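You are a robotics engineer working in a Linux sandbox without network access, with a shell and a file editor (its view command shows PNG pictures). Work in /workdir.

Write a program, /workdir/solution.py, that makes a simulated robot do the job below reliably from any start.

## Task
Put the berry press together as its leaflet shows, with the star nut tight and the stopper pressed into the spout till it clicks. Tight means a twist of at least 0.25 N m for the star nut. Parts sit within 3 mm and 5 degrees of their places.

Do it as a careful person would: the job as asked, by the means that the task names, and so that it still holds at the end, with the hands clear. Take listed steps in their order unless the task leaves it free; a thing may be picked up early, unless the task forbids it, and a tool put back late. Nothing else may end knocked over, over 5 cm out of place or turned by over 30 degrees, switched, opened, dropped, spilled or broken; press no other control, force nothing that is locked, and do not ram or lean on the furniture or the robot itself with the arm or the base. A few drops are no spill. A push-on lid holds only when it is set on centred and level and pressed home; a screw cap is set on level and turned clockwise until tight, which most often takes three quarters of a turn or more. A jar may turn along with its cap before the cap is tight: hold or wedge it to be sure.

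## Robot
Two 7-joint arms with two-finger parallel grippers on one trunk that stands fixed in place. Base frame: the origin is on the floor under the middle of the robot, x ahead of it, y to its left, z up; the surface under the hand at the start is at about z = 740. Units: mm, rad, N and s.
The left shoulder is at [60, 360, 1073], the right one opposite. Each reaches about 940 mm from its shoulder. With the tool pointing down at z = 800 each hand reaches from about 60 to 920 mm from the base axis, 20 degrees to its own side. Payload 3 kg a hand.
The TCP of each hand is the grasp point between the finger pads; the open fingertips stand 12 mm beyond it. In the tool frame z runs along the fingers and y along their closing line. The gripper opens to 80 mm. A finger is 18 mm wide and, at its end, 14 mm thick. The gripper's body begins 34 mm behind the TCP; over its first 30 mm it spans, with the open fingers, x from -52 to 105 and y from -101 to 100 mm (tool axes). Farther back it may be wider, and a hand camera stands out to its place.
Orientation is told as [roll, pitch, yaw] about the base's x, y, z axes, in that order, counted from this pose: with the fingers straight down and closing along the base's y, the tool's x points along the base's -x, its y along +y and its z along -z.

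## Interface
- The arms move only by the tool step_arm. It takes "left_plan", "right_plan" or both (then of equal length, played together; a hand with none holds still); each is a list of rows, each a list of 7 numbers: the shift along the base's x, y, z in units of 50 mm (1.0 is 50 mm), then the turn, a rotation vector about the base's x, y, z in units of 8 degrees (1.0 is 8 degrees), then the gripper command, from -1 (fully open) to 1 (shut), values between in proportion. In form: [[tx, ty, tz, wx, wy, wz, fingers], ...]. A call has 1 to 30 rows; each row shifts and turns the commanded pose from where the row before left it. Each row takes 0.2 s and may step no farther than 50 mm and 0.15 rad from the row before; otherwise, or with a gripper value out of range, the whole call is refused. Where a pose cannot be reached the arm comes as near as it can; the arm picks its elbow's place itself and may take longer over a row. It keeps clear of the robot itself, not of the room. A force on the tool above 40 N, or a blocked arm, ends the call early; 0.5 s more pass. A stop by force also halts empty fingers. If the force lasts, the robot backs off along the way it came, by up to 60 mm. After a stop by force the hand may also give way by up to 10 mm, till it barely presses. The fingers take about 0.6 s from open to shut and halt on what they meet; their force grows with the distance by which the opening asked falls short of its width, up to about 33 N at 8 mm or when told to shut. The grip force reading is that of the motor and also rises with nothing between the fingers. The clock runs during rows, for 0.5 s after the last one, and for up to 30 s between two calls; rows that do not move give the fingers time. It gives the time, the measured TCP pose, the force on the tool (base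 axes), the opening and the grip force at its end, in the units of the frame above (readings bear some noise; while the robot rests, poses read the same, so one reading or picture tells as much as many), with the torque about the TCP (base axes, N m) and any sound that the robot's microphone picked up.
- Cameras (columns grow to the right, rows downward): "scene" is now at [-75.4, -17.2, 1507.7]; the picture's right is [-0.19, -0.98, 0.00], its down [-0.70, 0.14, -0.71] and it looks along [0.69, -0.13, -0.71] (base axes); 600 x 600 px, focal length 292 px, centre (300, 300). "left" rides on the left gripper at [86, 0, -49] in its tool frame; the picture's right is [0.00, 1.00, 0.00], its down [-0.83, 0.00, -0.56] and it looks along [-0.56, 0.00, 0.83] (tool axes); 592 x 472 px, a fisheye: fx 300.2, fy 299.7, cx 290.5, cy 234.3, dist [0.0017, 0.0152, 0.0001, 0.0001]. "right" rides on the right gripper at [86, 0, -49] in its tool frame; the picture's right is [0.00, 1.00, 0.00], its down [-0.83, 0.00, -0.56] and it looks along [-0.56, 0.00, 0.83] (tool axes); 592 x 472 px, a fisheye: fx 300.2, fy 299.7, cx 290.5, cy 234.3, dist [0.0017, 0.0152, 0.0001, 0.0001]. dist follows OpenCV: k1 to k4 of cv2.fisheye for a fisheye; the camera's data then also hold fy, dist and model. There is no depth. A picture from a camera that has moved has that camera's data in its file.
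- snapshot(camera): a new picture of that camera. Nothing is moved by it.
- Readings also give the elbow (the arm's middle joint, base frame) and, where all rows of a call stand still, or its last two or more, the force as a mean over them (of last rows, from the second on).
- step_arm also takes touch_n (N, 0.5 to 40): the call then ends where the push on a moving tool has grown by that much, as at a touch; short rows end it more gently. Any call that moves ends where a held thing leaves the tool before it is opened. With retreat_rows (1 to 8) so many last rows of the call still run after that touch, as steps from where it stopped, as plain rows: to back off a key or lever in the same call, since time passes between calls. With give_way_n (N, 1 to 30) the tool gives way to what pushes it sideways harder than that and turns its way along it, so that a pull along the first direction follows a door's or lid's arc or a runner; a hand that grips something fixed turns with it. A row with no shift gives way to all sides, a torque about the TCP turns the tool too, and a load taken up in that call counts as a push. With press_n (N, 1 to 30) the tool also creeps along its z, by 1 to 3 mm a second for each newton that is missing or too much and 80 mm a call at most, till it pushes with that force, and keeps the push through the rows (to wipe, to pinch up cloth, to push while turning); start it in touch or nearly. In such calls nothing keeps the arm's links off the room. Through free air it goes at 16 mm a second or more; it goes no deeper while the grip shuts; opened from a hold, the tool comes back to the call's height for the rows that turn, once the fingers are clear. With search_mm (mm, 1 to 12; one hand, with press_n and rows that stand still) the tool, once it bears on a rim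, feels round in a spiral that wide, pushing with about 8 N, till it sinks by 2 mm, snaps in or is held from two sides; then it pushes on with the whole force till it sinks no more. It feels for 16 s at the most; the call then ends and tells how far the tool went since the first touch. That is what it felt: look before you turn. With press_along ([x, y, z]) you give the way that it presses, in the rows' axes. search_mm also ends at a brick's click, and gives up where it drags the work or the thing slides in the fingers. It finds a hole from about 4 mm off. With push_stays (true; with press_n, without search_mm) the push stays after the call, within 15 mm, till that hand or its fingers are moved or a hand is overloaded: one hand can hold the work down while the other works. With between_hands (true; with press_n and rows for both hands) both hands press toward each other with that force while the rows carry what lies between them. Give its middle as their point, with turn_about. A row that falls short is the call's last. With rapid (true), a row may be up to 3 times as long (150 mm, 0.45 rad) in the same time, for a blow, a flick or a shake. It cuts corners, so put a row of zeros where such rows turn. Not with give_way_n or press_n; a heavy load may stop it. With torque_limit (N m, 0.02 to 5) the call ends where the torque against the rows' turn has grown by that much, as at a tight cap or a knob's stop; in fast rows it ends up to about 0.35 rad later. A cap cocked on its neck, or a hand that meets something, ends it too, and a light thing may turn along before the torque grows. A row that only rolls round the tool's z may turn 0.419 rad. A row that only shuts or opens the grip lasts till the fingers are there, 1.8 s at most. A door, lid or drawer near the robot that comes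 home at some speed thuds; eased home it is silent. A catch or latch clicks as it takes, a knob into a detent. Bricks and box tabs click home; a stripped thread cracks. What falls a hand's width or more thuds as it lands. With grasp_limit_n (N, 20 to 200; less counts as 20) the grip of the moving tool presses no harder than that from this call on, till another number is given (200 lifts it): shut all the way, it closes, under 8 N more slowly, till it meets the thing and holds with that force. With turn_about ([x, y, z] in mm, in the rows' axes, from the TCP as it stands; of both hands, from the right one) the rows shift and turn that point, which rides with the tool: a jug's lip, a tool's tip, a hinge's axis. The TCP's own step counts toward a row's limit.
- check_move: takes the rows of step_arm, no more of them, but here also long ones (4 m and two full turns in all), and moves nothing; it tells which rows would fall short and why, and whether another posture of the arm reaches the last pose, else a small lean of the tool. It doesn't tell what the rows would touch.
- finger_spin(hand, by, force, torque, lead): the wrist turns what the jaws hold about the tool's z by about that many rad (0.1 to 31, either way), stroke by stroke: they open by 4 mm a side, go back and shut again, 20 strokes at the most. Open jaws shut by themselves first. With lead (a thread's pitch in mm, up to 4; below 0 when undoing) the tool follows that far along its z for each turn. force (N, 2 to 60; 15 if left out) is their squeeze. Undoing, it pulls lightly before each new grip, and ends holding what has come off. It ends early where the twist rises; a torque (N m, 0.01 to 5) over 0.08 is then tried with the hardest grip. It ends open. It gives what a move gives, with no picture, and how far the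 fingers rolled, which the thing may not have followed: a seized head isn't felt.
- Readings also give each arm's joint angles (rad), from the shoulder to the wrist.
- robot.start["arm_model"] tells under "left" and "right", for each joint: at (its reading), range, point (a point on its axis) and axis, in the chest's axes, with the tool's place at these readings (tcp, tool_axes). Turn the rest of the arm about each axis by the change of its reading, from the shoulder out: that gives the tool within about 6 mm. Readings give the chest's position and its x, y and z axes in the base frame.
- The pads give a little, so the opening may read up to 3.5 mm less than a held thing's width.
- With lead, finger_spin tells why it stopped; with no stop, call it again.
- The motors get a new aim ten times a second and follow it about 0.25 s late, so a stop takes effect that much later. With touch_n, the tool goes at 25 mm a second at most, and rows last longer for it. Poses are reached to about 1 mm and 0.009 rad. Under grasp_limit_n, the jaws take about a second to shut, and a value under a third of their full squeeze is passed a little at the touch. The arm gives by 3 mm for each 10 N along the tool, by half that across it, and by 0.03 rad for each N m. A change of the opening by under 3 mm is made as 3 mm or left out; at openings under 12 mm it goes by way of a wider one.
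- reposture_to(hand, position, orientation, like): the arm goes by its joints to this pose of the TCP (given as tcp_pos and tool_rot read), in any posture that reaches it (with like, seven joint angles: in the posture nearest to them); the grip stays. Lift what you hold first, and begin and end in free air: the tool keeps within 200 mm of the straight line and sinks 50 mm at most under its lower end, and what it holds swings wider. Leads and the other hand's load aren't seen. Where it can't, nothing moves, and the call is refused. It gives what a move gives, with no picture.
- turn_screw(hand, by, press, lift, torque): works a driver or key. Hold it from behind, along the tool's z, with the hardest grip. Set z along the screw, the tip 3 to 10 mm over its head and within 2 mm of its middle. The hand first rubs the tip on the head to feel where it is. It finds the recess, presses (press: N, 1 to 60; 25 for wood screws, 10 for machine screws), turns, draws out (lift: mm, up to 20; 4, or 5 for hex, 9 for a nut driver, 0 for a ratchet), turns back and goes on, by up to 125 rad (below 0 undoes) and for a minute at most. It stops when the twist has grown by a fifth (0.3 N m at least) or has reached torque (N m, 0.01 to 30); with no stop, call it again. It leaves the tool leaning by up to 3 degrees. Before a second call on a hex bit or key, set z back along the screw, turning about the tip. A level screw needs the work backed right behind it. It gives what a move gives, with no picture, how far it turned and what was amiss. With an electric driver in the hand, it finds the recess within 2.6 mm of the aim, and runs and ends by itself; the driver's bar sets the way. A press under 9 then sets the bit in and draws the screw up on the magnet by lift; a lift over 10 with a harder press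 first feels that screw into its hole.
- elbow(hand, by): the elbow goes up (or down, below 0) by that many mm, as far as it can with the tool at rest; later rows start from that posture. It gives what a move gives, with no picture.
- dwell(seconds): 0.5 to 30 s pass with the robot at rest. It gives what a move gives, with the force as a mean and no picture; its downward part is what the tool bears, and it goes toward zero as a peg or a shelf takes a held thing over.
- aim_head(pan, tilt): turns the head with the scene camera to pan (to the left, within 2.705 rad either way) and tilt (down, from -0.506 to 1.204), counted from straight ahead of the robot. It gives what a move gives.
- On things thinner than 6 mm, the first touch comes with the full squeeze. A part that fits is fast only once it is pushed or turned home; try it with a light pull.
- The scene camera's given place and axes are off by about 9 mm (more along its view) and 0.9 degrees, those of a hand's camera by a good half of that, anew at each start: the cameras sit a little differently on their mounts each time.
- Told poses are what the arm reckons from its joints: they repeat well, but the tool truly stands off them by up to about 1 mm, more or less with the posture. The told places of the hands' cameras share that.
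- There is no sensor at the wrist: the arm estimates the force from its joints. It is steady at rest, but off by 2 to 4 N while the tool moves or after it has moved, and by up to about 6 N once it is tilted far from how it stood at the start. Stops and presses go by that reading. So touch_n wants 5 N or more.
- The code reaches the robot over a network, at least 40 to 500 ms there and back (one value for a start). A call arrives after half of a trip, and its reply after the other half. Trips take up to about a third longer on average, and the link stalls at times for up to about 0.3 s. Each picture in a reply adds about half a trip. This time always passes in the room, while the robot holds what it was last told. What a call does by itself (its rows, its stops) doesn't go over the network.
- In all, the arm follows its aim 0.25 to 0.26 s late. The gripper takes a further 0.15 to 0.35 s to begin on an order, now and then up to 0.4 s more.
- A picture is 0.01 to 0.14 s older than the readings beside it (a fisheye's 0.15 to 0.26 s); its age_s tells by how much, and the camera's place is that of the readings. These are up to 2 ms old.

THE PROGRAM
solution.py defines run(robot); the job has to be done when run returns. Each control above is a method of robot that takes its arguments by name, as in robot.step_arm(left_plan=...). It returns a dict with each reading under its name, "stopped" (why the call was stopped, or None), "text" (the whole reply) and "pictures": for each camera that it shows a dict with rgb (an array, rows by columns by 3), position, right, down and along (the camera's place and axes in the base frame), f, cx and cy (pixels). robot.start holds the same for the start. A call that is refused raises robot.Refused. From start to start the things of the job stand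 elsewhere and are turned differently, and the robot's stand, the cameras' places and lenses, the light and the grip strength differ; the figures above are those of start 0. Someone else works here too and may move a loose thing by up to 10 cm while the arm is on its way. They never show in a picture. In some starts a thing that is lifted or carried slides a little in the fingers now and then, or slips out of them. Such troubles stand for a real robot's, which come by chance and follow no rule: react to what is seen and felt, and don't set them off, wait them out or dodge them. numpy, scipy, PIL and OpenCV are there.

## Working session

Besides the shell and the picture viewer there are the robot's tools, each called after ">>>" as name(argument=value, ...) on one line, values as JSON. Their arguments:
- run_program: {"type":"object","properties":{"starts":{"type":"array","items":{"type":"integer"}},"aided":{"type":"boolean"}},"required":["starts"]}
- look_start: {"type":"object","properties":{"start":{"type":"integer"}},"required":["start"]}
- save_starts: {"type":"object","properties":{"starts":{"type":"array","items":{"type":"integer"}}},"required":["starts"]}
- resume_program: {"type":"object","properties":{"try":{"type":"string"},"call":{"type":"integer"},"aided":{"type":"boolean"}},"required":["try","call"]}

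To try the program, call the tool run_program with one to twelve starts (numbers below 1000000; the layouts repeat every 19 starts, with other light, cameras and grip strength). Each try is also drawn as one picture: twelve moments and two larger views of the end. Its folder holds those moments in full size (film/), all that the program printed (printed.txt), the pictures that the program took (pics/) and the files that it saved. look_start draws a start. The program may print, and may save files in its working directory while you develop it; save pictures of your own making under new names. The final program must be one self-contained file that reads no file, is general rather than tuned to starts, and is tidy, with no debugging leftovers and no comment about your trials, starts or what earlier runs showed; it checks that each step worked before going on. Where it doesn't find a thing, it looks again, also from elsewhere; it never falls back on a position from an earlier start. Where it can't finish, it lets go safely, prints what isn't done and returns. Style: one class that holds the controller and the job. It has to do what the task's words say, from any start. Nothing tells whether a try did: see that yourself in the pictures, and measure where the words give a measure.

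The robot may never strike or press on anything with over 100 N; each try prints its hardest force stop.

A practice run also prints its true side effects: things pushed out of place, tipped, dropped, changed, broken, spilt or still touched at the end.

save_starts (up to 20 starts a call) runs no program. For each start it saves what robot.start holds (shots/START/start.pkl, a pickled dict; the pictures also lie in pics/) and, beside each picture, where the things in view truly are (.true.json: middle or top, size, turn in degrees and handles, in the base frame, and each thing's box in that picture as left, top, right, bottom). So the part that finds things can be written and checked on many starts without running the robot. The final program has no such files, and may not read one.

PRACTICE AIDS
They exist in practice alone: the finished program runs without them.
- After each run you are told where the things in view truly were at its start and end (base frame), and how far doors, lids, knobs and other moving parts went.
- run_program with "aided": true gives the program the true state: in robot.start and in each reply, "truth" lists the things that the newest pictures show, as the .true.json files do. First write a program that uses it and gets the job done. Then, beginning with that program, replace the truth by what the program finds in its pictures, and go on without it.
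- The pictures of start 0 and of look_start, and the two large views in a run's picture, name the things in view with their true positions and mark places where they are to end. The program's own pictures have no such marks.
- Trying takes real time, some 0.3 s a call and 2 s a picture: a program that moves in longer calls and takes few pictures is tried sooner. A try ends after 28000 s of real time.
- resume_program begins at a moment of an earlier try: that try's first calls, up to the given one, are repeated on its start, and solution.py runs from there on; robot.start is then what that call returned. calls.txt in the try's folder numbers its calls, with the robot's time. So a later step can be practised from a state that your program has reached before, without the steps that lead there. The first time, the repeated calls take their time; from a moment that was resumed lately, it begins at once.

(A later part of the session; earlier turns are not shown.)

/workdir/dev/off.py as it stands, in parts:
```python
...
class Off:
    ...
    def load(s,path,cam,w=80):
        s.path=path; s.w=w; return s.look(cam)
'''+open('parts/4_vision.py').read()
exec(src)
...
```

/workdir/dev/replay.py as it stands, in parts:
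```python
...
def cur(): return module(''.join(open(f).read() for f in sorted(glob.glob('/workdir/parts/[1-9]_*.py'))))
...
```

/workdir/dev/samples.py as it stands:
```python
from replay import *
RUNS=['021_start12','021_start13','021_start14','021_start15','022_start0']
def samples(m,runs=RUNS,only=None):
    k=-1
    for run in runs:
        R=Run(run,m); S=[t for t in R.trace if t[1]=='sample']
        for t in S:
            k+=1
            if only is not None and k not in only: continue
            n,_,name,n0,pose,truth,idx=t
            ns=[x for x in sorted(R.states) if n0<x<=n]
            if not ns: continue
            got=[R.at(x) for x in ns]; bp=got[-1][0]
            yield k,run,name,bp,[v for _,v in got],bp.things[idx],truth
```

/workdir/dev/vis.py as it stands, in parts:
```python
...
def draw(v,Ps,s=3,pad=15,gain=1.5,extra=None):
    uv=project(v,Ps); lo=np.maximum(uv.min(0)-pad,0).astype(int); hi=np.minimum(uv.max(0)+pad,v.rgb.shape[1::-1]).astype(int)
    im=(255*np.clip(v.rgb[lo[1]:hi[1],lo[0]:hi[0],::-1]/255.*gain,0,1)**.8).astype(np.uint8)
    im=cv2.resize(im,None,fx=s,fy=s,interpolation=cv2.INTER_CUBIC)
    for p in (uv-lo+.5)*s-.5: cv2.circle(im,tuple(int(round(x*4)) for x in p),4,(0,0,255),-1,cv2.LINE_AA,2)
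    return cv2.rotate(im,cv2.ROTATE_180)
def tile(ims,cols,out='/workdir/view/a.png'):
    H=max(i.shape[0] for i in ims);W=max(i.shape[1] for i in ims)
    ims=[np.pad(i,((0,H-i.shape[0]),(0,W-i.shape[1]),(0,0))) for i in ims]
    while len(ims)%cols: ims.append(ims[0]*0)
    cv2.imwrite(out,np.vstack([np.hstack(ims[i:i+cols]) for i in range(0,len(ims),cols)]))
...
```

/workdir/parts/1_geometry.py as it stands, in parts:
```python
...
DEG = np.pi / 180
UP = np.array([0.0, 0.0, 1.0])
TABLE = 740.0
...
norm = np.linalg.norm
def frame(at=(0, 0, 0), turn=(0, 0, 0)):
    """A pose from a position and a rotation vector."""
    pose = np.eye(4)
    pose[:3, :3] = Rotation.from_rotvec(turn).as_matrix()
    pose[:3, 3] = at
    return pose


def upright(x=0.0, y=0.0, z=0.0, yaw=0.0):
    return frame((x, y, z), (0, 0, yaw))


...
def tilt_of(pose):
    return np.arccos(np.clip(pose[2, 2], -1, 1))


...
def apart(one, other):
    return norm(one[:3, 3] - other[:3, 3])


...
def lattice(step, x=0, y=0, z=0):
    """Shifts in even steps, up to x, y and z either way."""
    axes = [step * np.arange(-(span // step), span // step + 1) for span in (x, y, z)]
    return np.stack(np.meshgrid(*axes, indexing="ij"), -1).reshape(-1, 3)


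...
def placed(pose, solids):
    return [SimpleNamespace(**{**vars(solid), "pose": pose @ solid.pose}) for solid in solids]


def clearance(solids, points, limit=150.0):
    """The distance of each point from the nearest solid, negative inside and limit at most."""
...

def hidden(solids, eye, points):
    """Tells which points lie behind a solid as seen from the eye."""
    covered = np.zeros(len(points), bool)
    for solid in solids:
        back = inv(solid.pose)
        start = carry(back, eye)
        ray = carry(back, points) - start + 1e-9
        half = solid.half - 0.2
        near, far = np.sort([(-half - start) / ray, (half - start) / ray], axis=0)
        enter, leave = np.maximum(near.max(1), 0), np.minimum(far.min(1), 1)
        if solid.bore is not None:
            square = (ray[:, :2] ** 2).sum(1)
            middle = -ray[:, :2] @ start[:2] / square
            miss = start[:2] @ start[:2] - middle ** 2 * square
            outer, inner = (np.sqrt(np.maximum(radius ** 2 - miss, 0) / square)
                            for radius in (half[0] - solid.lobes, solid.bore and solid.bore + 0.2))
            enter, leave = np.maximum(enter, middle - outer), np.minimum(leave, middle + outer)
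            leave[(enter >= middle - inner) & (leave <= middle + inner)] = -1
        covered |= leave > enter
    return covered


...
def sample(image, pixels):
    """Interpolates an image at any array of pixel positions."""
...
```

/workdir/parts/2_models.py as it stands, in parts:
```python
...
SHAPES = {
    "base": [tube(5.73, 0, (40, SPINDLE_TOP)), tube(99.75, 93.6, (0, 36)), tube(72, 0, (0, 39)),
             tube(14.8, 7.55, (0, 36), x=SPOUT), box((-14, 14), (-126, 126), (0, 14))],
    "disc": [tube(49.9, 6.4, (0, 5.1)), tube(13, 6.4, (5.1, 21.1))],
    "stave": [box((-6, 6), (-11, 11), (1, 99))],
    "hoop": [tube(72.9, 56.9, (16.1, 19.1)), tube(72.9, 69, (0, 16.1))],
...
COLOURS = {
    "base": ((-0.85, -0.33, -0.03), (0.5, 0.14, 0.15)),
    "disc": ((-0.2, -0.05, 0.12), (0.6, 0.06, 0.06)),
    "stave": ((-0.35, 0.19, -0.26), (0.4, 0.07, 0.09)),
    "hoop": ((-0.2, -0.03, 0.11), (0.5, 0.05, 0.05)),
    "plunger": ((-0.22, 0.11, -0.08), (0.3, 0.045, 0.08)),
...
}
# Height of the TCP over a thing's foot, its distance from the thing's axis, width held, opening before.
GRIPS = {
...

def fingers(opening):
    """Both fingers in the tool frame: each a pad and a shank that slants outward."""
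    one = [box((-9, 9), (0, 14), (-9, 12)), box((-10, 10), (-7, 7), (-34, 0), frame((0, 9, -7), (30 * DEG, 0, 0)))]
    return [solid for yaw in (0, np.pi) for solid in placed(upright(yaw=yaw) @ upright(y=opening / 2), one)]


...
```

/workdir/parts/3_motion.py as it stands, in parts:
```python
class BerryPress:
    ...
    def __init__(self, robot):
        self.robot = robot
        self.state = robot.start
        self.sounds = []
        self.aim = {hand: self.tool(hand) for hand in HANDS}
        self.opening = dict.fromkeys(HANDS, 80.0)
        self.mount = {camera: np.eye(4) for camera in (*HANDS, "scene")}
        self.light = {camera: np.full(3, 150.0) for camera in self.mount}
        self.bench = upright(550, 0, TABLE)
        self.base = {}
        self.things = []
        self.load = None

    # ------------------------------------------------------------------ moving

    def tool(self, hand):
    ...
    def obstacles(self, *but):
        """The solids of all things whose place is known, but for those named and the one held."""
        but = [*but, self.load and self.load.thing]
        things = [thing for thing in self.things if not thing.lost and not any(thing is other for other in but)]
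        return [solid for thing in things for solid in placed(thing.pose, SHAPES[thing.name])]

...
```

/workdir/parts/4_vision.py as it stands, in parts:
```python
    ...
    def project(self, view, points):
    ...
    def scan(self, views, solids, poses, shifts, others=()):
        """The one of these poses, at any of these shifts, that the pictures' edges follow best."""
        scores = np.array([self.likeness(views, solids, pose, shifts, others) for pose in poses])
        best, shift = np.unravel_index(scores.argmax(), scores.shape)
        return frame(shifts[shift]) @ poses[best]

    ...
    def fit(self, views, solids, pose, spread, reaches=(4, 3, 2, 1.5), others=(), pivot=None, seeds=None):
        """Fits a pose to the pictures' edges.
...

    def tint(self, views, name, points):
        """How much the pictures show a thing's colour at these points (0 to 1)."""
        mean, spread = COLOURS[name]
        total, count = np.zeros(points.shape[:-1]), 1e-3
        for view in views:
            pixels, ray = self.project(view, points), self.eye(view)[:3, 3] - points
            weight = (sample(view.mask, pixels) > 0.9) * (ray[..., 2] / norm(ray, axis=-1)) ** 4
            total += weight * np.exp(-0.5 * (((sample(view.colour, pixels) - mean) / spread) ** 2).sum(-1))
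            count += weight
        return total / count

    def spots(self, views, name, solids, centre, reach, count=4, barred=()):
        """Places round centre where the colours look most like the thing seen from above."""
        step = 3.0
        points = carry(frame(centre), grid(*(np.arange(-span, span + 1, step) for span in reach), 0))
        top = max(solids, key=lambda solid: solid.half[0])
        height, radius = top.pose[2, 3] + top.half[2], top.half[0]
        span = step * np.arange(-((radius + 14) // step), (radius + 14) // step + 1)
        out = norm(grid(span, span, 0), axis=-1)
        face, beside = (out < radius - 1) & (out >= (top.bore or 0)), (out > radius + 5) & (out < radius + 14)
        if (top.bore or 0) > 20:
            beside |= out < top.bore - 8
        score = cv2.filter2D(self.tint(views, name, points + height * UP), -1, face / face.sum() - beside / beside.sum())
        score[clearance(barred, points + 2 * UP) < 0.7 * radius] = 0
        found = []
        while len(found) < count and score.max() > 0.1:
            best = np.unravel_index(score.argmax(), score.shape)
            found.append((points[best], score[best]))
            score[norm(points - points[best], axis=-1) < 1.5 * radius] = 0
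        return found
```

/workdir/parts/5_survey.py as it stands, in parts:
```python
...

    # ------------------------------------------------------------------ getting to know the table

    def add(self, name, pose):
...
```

View /workdir/view/a.png

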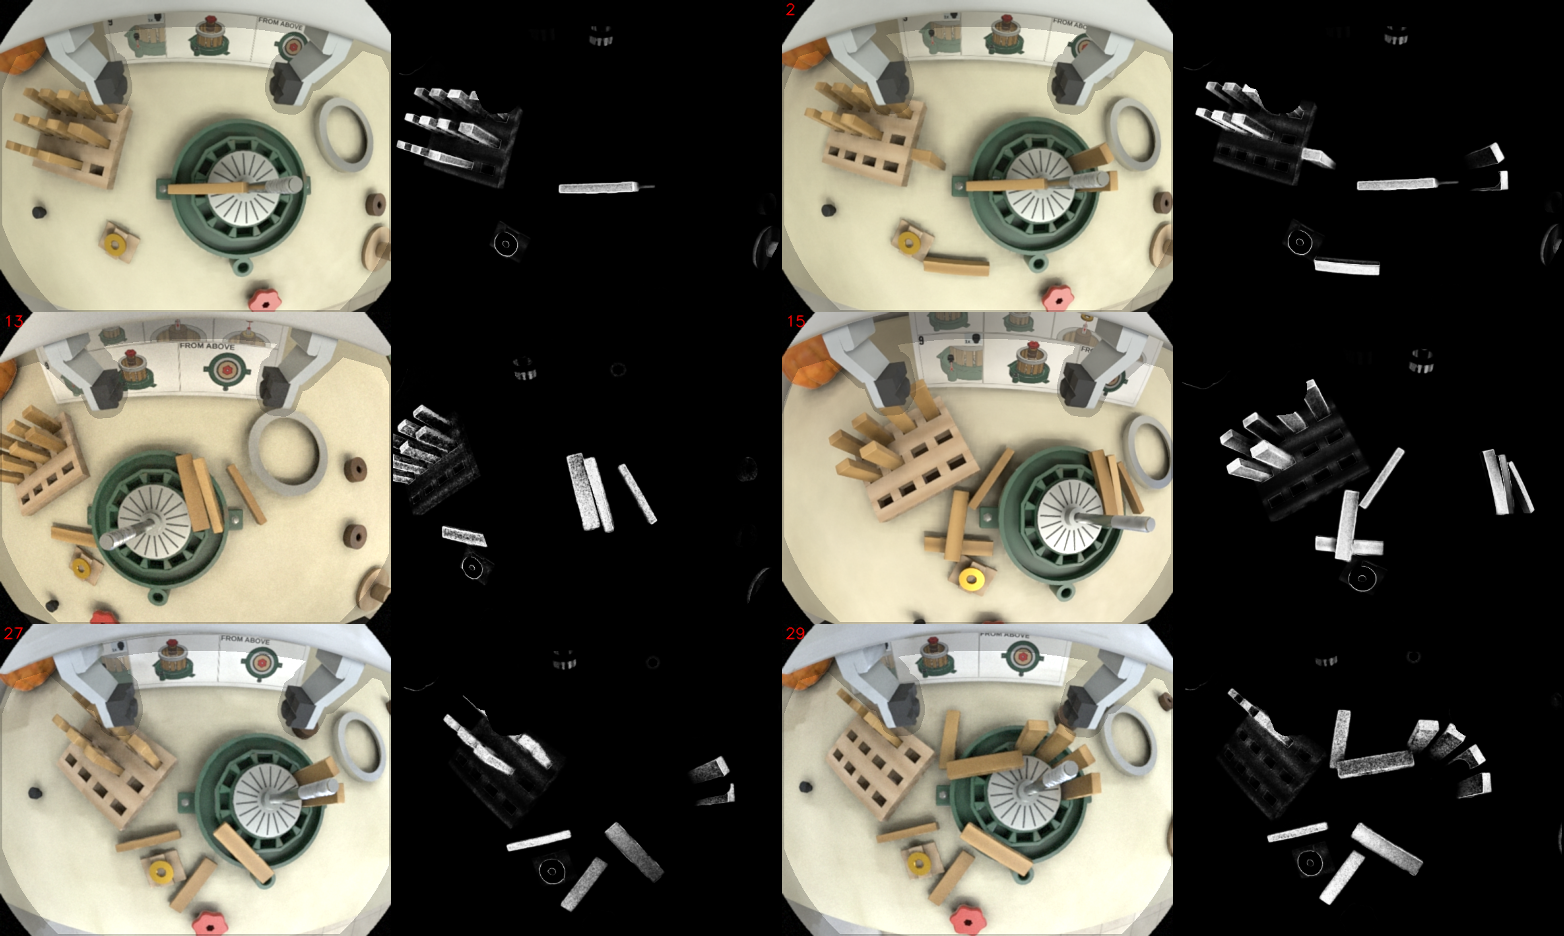

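```bash
cd /workdir; python3 - <<'E'
p='parts/4_vision.py'; s=open(p).read()
s=s.replace('''    def tint(self, views, name, points):
        """How much the pictures show a thing's colour at these points (0 to 1)."""
        mean, spread = COLOURS[name]
        total, count = np.zeros(points.shape[:-1]), 1e-3
        for view in views:
            pixels, ray = self.project(view, points), self.eye(view)[:3, 3] - points
            weight = (sample(view.mask, pixels) > 0.9) * (ray[..., 2] / norm(ray, axis=-1)) ** 4
            total += weight * np.exp(-0.5 * (((sample(view.colour, pixels) - mean) / spread) ** 2).sum(-1))
            count += weight
        return total / count
''','''    def tint(self, view, name, points):
        """How much a picture shows a thing's colour at these points (0 to 1), and whether it shows them."""
        (mean, spread), pixels = COLOURS[name], self.project(view, points)
        tint = np.exp(-0.5 * (((sample(view.colour, pixels) - mean) / spread) ** 2).sum(-1))
        return tint, sample(view.mask, pixels) > 0.9

    def tint_from_above(self, views, name, points):
        total, count = np.zeros(points.shape[:-1]), 1e-3
        for view in views:
            (tint, shown), ray = self.tint(view, name, points), self.eye(view)[:3, 3] - points
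            weight = shown * (ray[..., 2] / norm(ray, axis=-1)) ** 4
            total, count = total + weight * tint, count + weight
        return total / count
''')
s=s.replace("cv2.filter2D(self.tint(views, name,","cv2.filter2D(self.tint_from_above(views, name,")
s+='''
    def evidence(self, views, thing, points):
        """How much the pictures say that a thing fills these points (0 to 1), known things left out."""
        tints, shown = np.transpose([self.tint(view, thing.name, points) for view in views], (1, 0, 2))
        votes = np.where(shown, np.minimum(3 * tints, 1), 0.45)
        likely = np.flatnonzero((votes > 0.5).sum(0) >= min(2, len(views) / 4))
        others = self.obstacles(thing)
        alike = [solid for other in self.things if other is not thing and not other.lost and {other.name, thing.name} <= ALIKE.get(thing.name, {thing.name})
                 for solid in placed(other.pose, SHAPES[other.name])]
        votes, near = votes[:, likely], points[likely]
        for view, vote in zip(views, votes):
            eye = self.eye(view)[:3, 3]
            vote[hidden(others, eye, near) | hidden(alike, eye, 3 * near - 2 * eye, 1.5)] = 0.45
        found = np.zeros(len(points))
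        found[likely] = votes.mean(0) ** 2 * (clearance(others, near, 5) > -1)
        return found

    def guesses(self, views, thing, centre, reach):
        """Poses, in any attitude, in which a thing best fills the space that shows its colour."""
        solids, step = SHAPES[thing.name], max(3, max(reach) // 110)
        space = lattice(step, *reach, 100) + (*centre[:2], TABLE + 99)
        field = self.evidence(views, thing, space)
        size = 2 * (np.array([*reach, 100]) // step) + 1
        around = lattice(1.5, 84, 84, 108)
        depth = clearance(solids, around)
        body, shell = (self.dice.choice(around[chosen], 100) for chosen in (depth < 0, (depth > 3) & (depth < 7)))
        middle = body.mean(0)
        points, weights = np.r_[body, shell] - middle, np.repeat([0.01, -0.005], 100)

        def score(turns, places):
            cells = np.rint((points @ turns.as_matrix().transpose(0, 2, 1) + places[:, None] - space[0]) / step).astype(int)
            inside = ((cells >= 0) & (cells < size)).all(-1)
            return (field[np.ravel_multi_index(cells.T, size, mode="clip").T] * inside) @ weights

        if not field.any():
            return []
        turns = Rotation.random(12000, self.dice)
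        places = self.dice.choice(space, 12000, p=field ** 3 / (field ** 3).sum()) - turns.apply(self.dice.choice(points[:100], 12000))
        best = np.argsort(-score(turns, places))[:150]
        for spread in np.geomspace(1, 0.12, 24):
            shake = spread * self.dice.normal(size=(150, 20, 6)) * (np.arange(20) > 0)[:, None]
            turns = Rotation.from_rotvec(0.25 * shake[..., 3:].reshape(-1, 3)) * turns[np.repeat(best, 20)]
            places = places[np.repeat(best, 20)] + 6 * shake[..., :3].reshape(-1, 3)
            scores = score(turns, places)
            best = 20 * np.arange(150) + scores.reshape(150, 20).argmax(1)
        found = []
        for k in sorted(best, key=lambda k: -scores[k]):
            pose = frame(places[k], turns[k].as_rotvec()) @ frame(-middle)
            if scores[k] > 0.1 and all(apart(pose, other) > 12 or pose[:3, 2] @ other[:3, 2] < 0.9 for other, _ in found):
                found.append((pose, scores[k]))
        return found[:8]
'''
open(p,'w').write(s)
p='parts/1_geometry.py'; s=open(p).read()
s=s.replace('''def hidden(solids, eye, points):
    """Tells which points lie behind a solid as seen from the eye."""''','''def hidden(solids, eye, points, margin=-0.2):
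    """Tells which points lie behind a solid, grown by a margin, as seen from the eye."""''')
s=s.replace("half = solid.half - 0.2","half = solid.half + margin").replace("solid.bore and solid.bore + 0.2","solid.bore and solid.bore - margin")
open(p,'w').write(s)
p='parts/2_models.py'; s=open(p).read()
s=s.replace('''# Height of the TCP over''','''ALIKE = {"disc": {"disc", "hoop"}, "hoop": {"disc", "hoop"}, "plunger": {"plunger", "rack", "block"}}
# Height of the TCP over''')
open(p,'w').write(s)
p='parts/3_motion.py'; s=open(p).read()
s=s.replace('''        self.load = None

    # ---''','''        self.load = None
        self.dice = np.random.default_rng(0)

    # ---''')
open(p,'w').write(s)
p='parts/5_survey.py'; s=open(p).read()
s=s.replace('''    # ------------------------------------------------------------------ getting to know the table
''','''    def find_tumbled(self, views, thing, centre, reach):
        """Looks for a part that may lie or lean anyhow. Notes its pose and tells whether it is there."""
        solids, others, best = SHAPES[thing.name], self.obstacles(thing), 0.0
        self.debug = []
        for pose, tint in self.guesses(views, thing, centre, reach):
            spins = range(0, *{"stave": (180, 12), "nut": (60, 10)}.get(thing.name, (1,)))
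            pose = self.scan(views, solids, [pose @ upright(yaw=spin * DEG) for spin in spins], lattice(1.5, 3, 3, 6), others)
            pose = self.fit(views, solids, pose, (3, 3, 3, 6, 6, 8 * (len(spins) > 1)), (4, 3, 3, 2, 1.5), others, middle_of(thing.name, pose))
            likeness = self.likeness(views, solids, pose, others=others)[0]
            self.debug.append((likeness, tint, pose))
            if likeness > 0.3 and likeness * tint ** 0.5 > best:
                best, thing.pose = likeness * tint ** 0.5, pose
        return best > 0

    # ------------------------------------------------------------------ getting to know the table
''')
open(p,'w').write(s)
p='parts/2_models.py'; s=open(p).read()
s=s.replace('''def fingers(opening):''','''def middle_of(name, pose):
    """A thing's frame, moved half way up it."""
    return pose @ frame(max(solid.pose[2, 3] + solid.half[2] for solid in SHAPES[name]) / 2 * UP)


def fingers(opening):''')
open(p,'w').write(s)
E
cd dev; cat > w2.py <<'E'
from samples import *
import sys
m=cur(); only=eval(sys.argv[1]) if len(sys.argv)>1 else None
ims=[]; known={}
for k,run,name,bp,views,thing,truth in samples(m,only=only):
    t0=time.time(); centre=thing.pose[:3,3].copy()
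    lost=[t for t in bp.things if t.lost and t.name==name]
    for t in (lost if name=='stave' and len(sys.argv)>2 else [thing]):
        ok=bp.find_tumbled(views,t,centre,(170,170)); t.lost=not ok
        mid=m.middle_of(name,t.pose)[:3,3]
        T=[np.array(x['middle']) for x in truth if name in x['name'] and 'middle' in x]
        d=min([mid-x for x in T],key=np.linalg.norm) if T else None
        print(k,name,ok,mid.round(),'tilt',round(m.tilt_of(t.pose)*57.3),'err',None if d is None else d.round(1),[(round(float(l),2),round(float(c),2)) for l,c,p in sorted(bp.debug,key=lambda x:-x[0])[:3]],round(time.time()-t0,1))
        v=views[-1]
        ims.append(draw(m,bp,v,[(m.SHAPES[name],t.pose)] if ok else [],s=250,pad=25,others=bp.obstacles(t),label=k))
tile(ims,6)
E
python3 - <<'E'
import pickle
st,tr=pickle.load(open('/workdir/runs/021_start12/trace.pkl','rb'))
print([t for t in tr if t[1]=='sample'][0][5][:2])
E
```

```text
[{'name': 'oak stave', 'centre': [560.0, 424.0, 796.0], 'size': [22.0, 12.0, 100.0], 'yaw': -102.0, 'tilt': 0, 'foot_top_z': [746.0, 846.0]}, {'name': 'oak stave', 'centre': [552.0, 385.0, 796.0], 'size': [22.0, 12.0, 100.0], 'yaw': -102.0, 'tilt': 0, 'foot_top_z': [746.0, 846.0]}]
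```

```bash
cd /workdir/dev; sed -i "s/x\['middle'\]/x['centre']/; s/'middle' in x/'centre' in x/" w2.py; python3 w2.py "[0,1,2,3,11,25,36,49]" all
```

```text
0 stave True [509. 142. 805.] tilt 60 err [-0.8 -0.5  0.5] [(0.74, 0.76), (0.74, 0.72), (0.74, 0.74)] 10.6
1 stave True [383. 209. 749.] tilt 91 err [-1.4 -0.3  0.4] [(0.77, 0.76), (0.68, 0.8), (0.68, 0.81)] 12.8
1 stave True [509. 141. 806.] tilt 121 err [-1.  -1.5  1.6] [(0.68, 0.79), (0.68, 0.78), (0.68, 0.8)] 24.6
2 stave True [509. 142. 805.] tilt 121 err [-1.1 -1.3  1. ] [(0.75, 0.83), (0.75, 0.82), (0.75, 0.84)] 14.5
2 stave True [383. 208. 749.] tilt 91 err [-1.4 -0.7  0. ] [(0.74, 0.73), (0.74, 0.73), (0.61, 0.72)] 25.6
2 stave True [540. 236. 791.] tilt 0 err [-1.5 -1.2  1.1] [(0.61, 0.65), (0.61, 0.76), (0.61, 0.76)] 41.4
3 stave True [539. 236. 790.] tilt 0 err [-1.5 -1.2 -0.1] [(0.65, 0.65), (0.65, 0.64), (0.65, 0.66)] 15.6
3 stave True [397. 214. 780.] tilt 91 err [13.   4.7 30.9] [(0.61, 0.57), (0.49, 0.61), (0.46, 0.64)] 30.2
3 stave True [509. 142. 805.] tilt 122 err [-1.1 -1.   0.5] [(0.64, 0.57), (0.49, 0.59), (0.46, 0.59)] 43.9
3 stave True [593. 376. 796.] tilt 0 err [-0.8 -0.7  0.4] [(0.58, 0.51), (0.58, 0.46), (0.57, 0.45)] 60.7
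11 stave True [477. -36. 796.] tilt 90 err [-1.8 -1.5  0.4] [(0.63, 0.71), (0.63, 0.7), (0.63, 0.69)] 15.2
25 stave True [433.  93. 746.] tilt 89 err [ 1.5 -0.6 -0.4] [(0.66, 0.83), (0.66, 0.85), (0.66, 0.78)] 12.3
36 stave True [574.  19. 836.] tilt 180 err [1.6 0.2 0.8] [(0.54, 0.54), (0.54, 0.57), (0.42, 0.57)] 12.9Traceback (most recent call last):
  File "/workdir/dev/w2.py", line 11, in <module>
    T=[np.array(x['centre']) for x in truth if name in x['name'] and 'centre' in x]
                                      ^^^^^
TypeError: 'NoneType' object is not iterable
```

View /workdir/view/a.png

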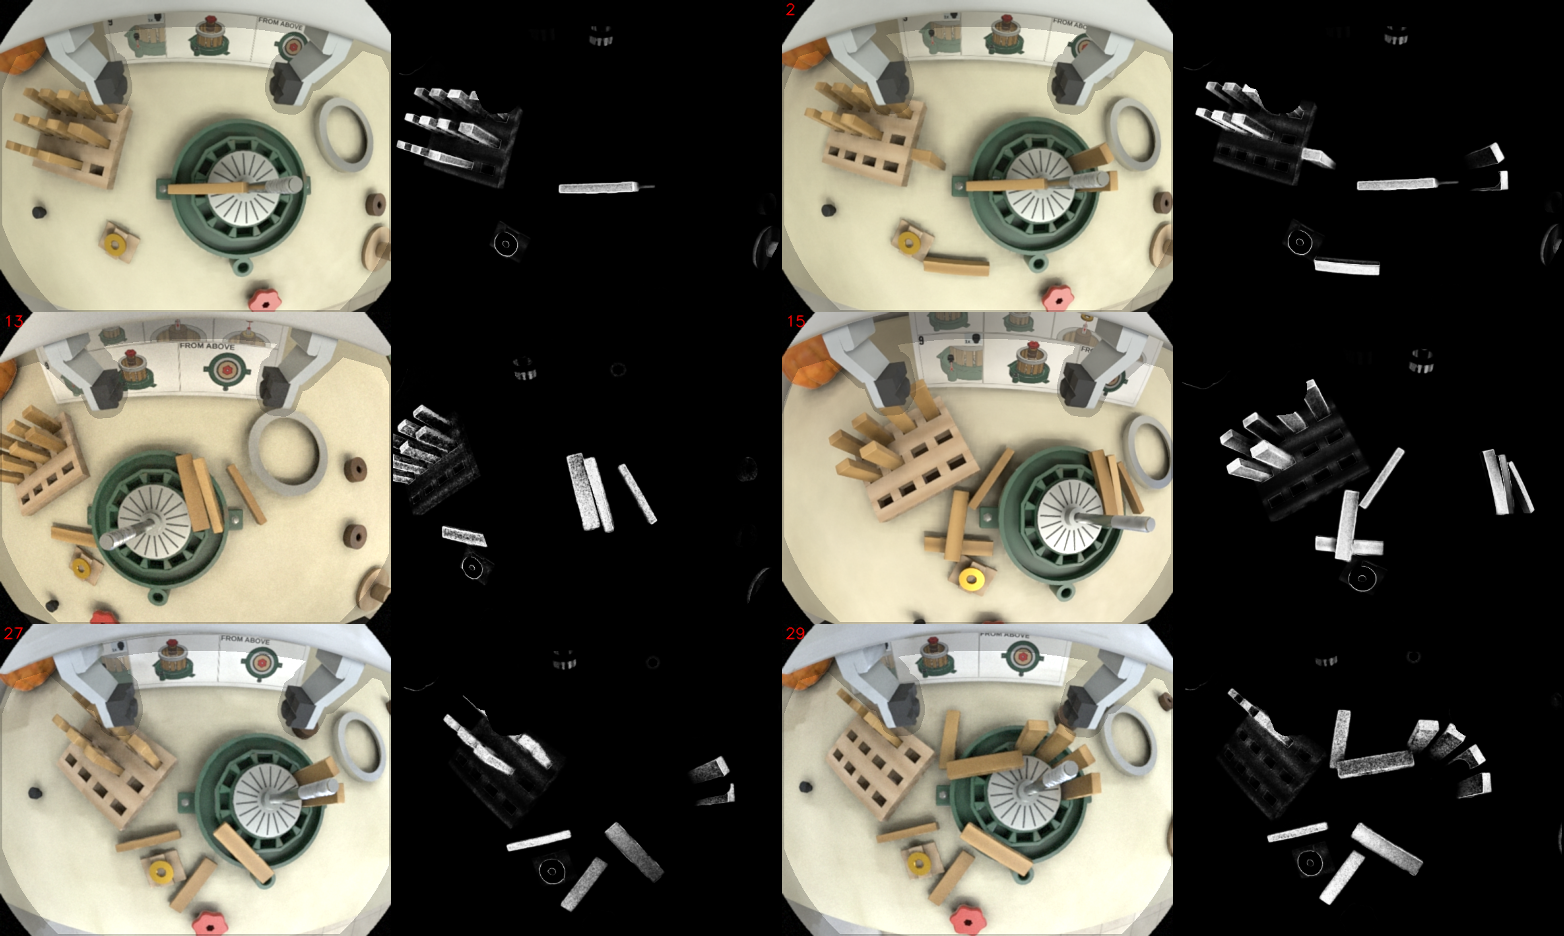

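```bash
cd /workdir/dev; sed -i "s/for x in truth if/for x in (truth or []) if/" w2.py; sed -i "s#^tile(ims,6)#tile(ims,6,'/workdir/view/'+(os.environ.get('O') or 'a')+'.png')#" w2.py; export OMP_NUM_THREADS=1; (O=a python3 w2.py "[4,5,6,7,8,9,10,18,19,20,21,22,23,24,32,33,34,35]" > /tmp/a.txt &  O=b python3 w2.py "[42,43,44,45,46,47,48,55,56,57,58,59,60,61]" > /tmp/b.txt; wait); cat /tmp/a.txt /tmp/b.txt
```

```text
4 hoop True [583. -89. 749.] tilt 0 err [-0.3  0.7  0.3] [(0.75, 0.73), (0.41, 0.69), (0.35, 0.43)] 15.4
5 plunger True [427. -58. 766.] tilt 0 err [-0.5  0.3 -0.3] [(0.68, 0.64), (0.68, 0.72), (0.22, 0.68)] 9.6
6 spacer True [492. -84. 761.] tilt 149 err [ 36.6 255.7  10.1] [(0.76, 0.58), (0.18, 0.64), (0.16, 0.65)] 8.4
7 spacer True [ 463. -280.  750.] tilt 1 err [-0.7  0.8 -0.6] [(0.77, 0.71), (0.77, 0.77), (0.77, 0.78)] 8.2
8 washer True [430. 226. 746.] tilt 10 err None [(0.86, 0.65), (0.85, 0.64), (0.85, 0.59)] 8.8
9 nut False [442.  75. 941.] tilt 0 err [-22.  356.3 190.4] [] 2.0
10 stopper True [435. 185. 752.] tilt 91 err None [(0.52, 0.92), (0.48, 0.89), (0.46, 0.9)] 5.4
18 hoop True [ 569. -216.  749.] tilt 0 err [0.2 1.3 0.5] [(0.7, 0.72), (0.44, 0.65), (0.21, 0.51)] 23.3
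19 plunger True [ 296. -488.  766.] tilt 0 err [ 0.2  1.1 -0.4] [(0.61, 0.73), (0.33, 0.66), (0.21, 0.7)] 9.9
20 spacer False [449. -87. 955.] tilt 0 err [-381.9 -691.   932.5] [(0.1, 0.25), (0.08, 0.28), (0.07, 0.25)] 9.0
21 spacer True [ 495. -178.  763.] tilt 136 err [-336.3 -782.3  741. ] [(0.61, 0.79), (0.58, 0.78), (0.34, 0.76)] 7.7
22 washer True [454. 144. 753.] tilt 59 err None [(0.35, 0.31), (0.34, 0.31), (0.3, 0.34)] 5.3
23 nut True [395.   8. 795.] tilt 169 err [-435.6 -596.5  772.5] [(0.58, 0.73), (0.5, 0.72), (0.48, 0.71)] 8.3
24 stopper True [325. 121. 747.] tilt 30 err None [(0.44, 0.89), (0.44, 0.91), (0.43, 0.93)] 12.0
32 spacer True [674. -96. 751.] tilt 179 err [ 0.5 -0.6 -0.2] [(0.74, 0.77), (0.74, 0.82), (0.74, 0.8)] 11.0
33 washer True [458. 140. 756.] tilt 179 err None [(0.76, 0.8), (0.76, 0.93), (0.76, 0.95)] 7.6
34 nut True [380.  55. 753.] tilt 6 err [-294.   149.5    2.3] [(0.66, 0.82), (0.65, 0.83), (0.63, 0.8)] 9.0
35 stopper True [532. 264. 751.] tilt 4 err None [(0.8, 0.94), (0.8, 0.95), (0.79, 0.9)] 4.9
42 hoop True [ 599. -229.  749.] tilt 0 err [0.5 0.4 0.2] [(0.78, 0.82), (0.45, 0.74), (0.36, 0.42)] 13.8
43 plunger True [ 501. -453.  766.] tilt 0 err [ 1.2  1.  -0.2] [(0.66, 0.72), (0.25, 0.68), (0.23, 0.65)] 9.1
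44 spacer True [ 495. -148.  751.] tilt 180 err [ 1.1  0.5 -0.5] [(0.76, 0.66), (0.76, 0.66), (0.76, 0.67)] 8.5
45 spacer True [ 690. -192.  763.] tilt 90 err [196.4 -43.   12.3] [(0.54, 0.83), (0.54, 0.84), (0.38, 0.77)] 6.5
46 washer True [541.  69. 777.] tilt 47 err None [(0.53, 0.63), (0.52, 0.61), (0.28, 0.39)] 7.4
47 nut True [559. 350. 754.] tilt 0 err [ 64.8 499.1   3. ] [(0.64, 0.82), (0.64, 0.81), (0.63, 0.81)] 8.0
48 stopper True [340.  76. 751.] tilt 91 err None [(0.53, 0.76), (0.49, 0.73), (0.47, 0.73)] 7.7
55 hoop True [ 599. -133.  810.] tilt 64 err None [(0.59, 0.2), (0.35, 0.21), (0.26, 0.2)] 16.7
56 plunger True [ 502. -261.  766.] tilt 0 err None [(0.62, 0.71), (0.22, 0.65), (0.18, 0.64)] 9.9
57 spacer True [ 581. -209.  751.] tilt 180 err None [(0.7, 0.73), (0.69, 0.76), (0.69, 0.79)] 9.1
58 spacer True [ 779. -347.  751.] tilt 179 err None [(0.76, 0.89), (0.76, 0.78), (0.76, 0.87)] 7.6
59 washer True [508. 144. 747.] tilt 167 err None [(0.73, 0.59), (0.72, 0.61), (0.71, 0.62)] 4.5
60 nut True [540.   4. 794.] tilt 172 err None [(0.52, 0.72), (0.42, 0.7), (0.42, 0.69)] 6.6
61 stopper True [318. -62. 751.] tilt 92 err None [(0.42, 0.68), (0.35, 0.67), (0.34, 0.69)] 8.4
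```

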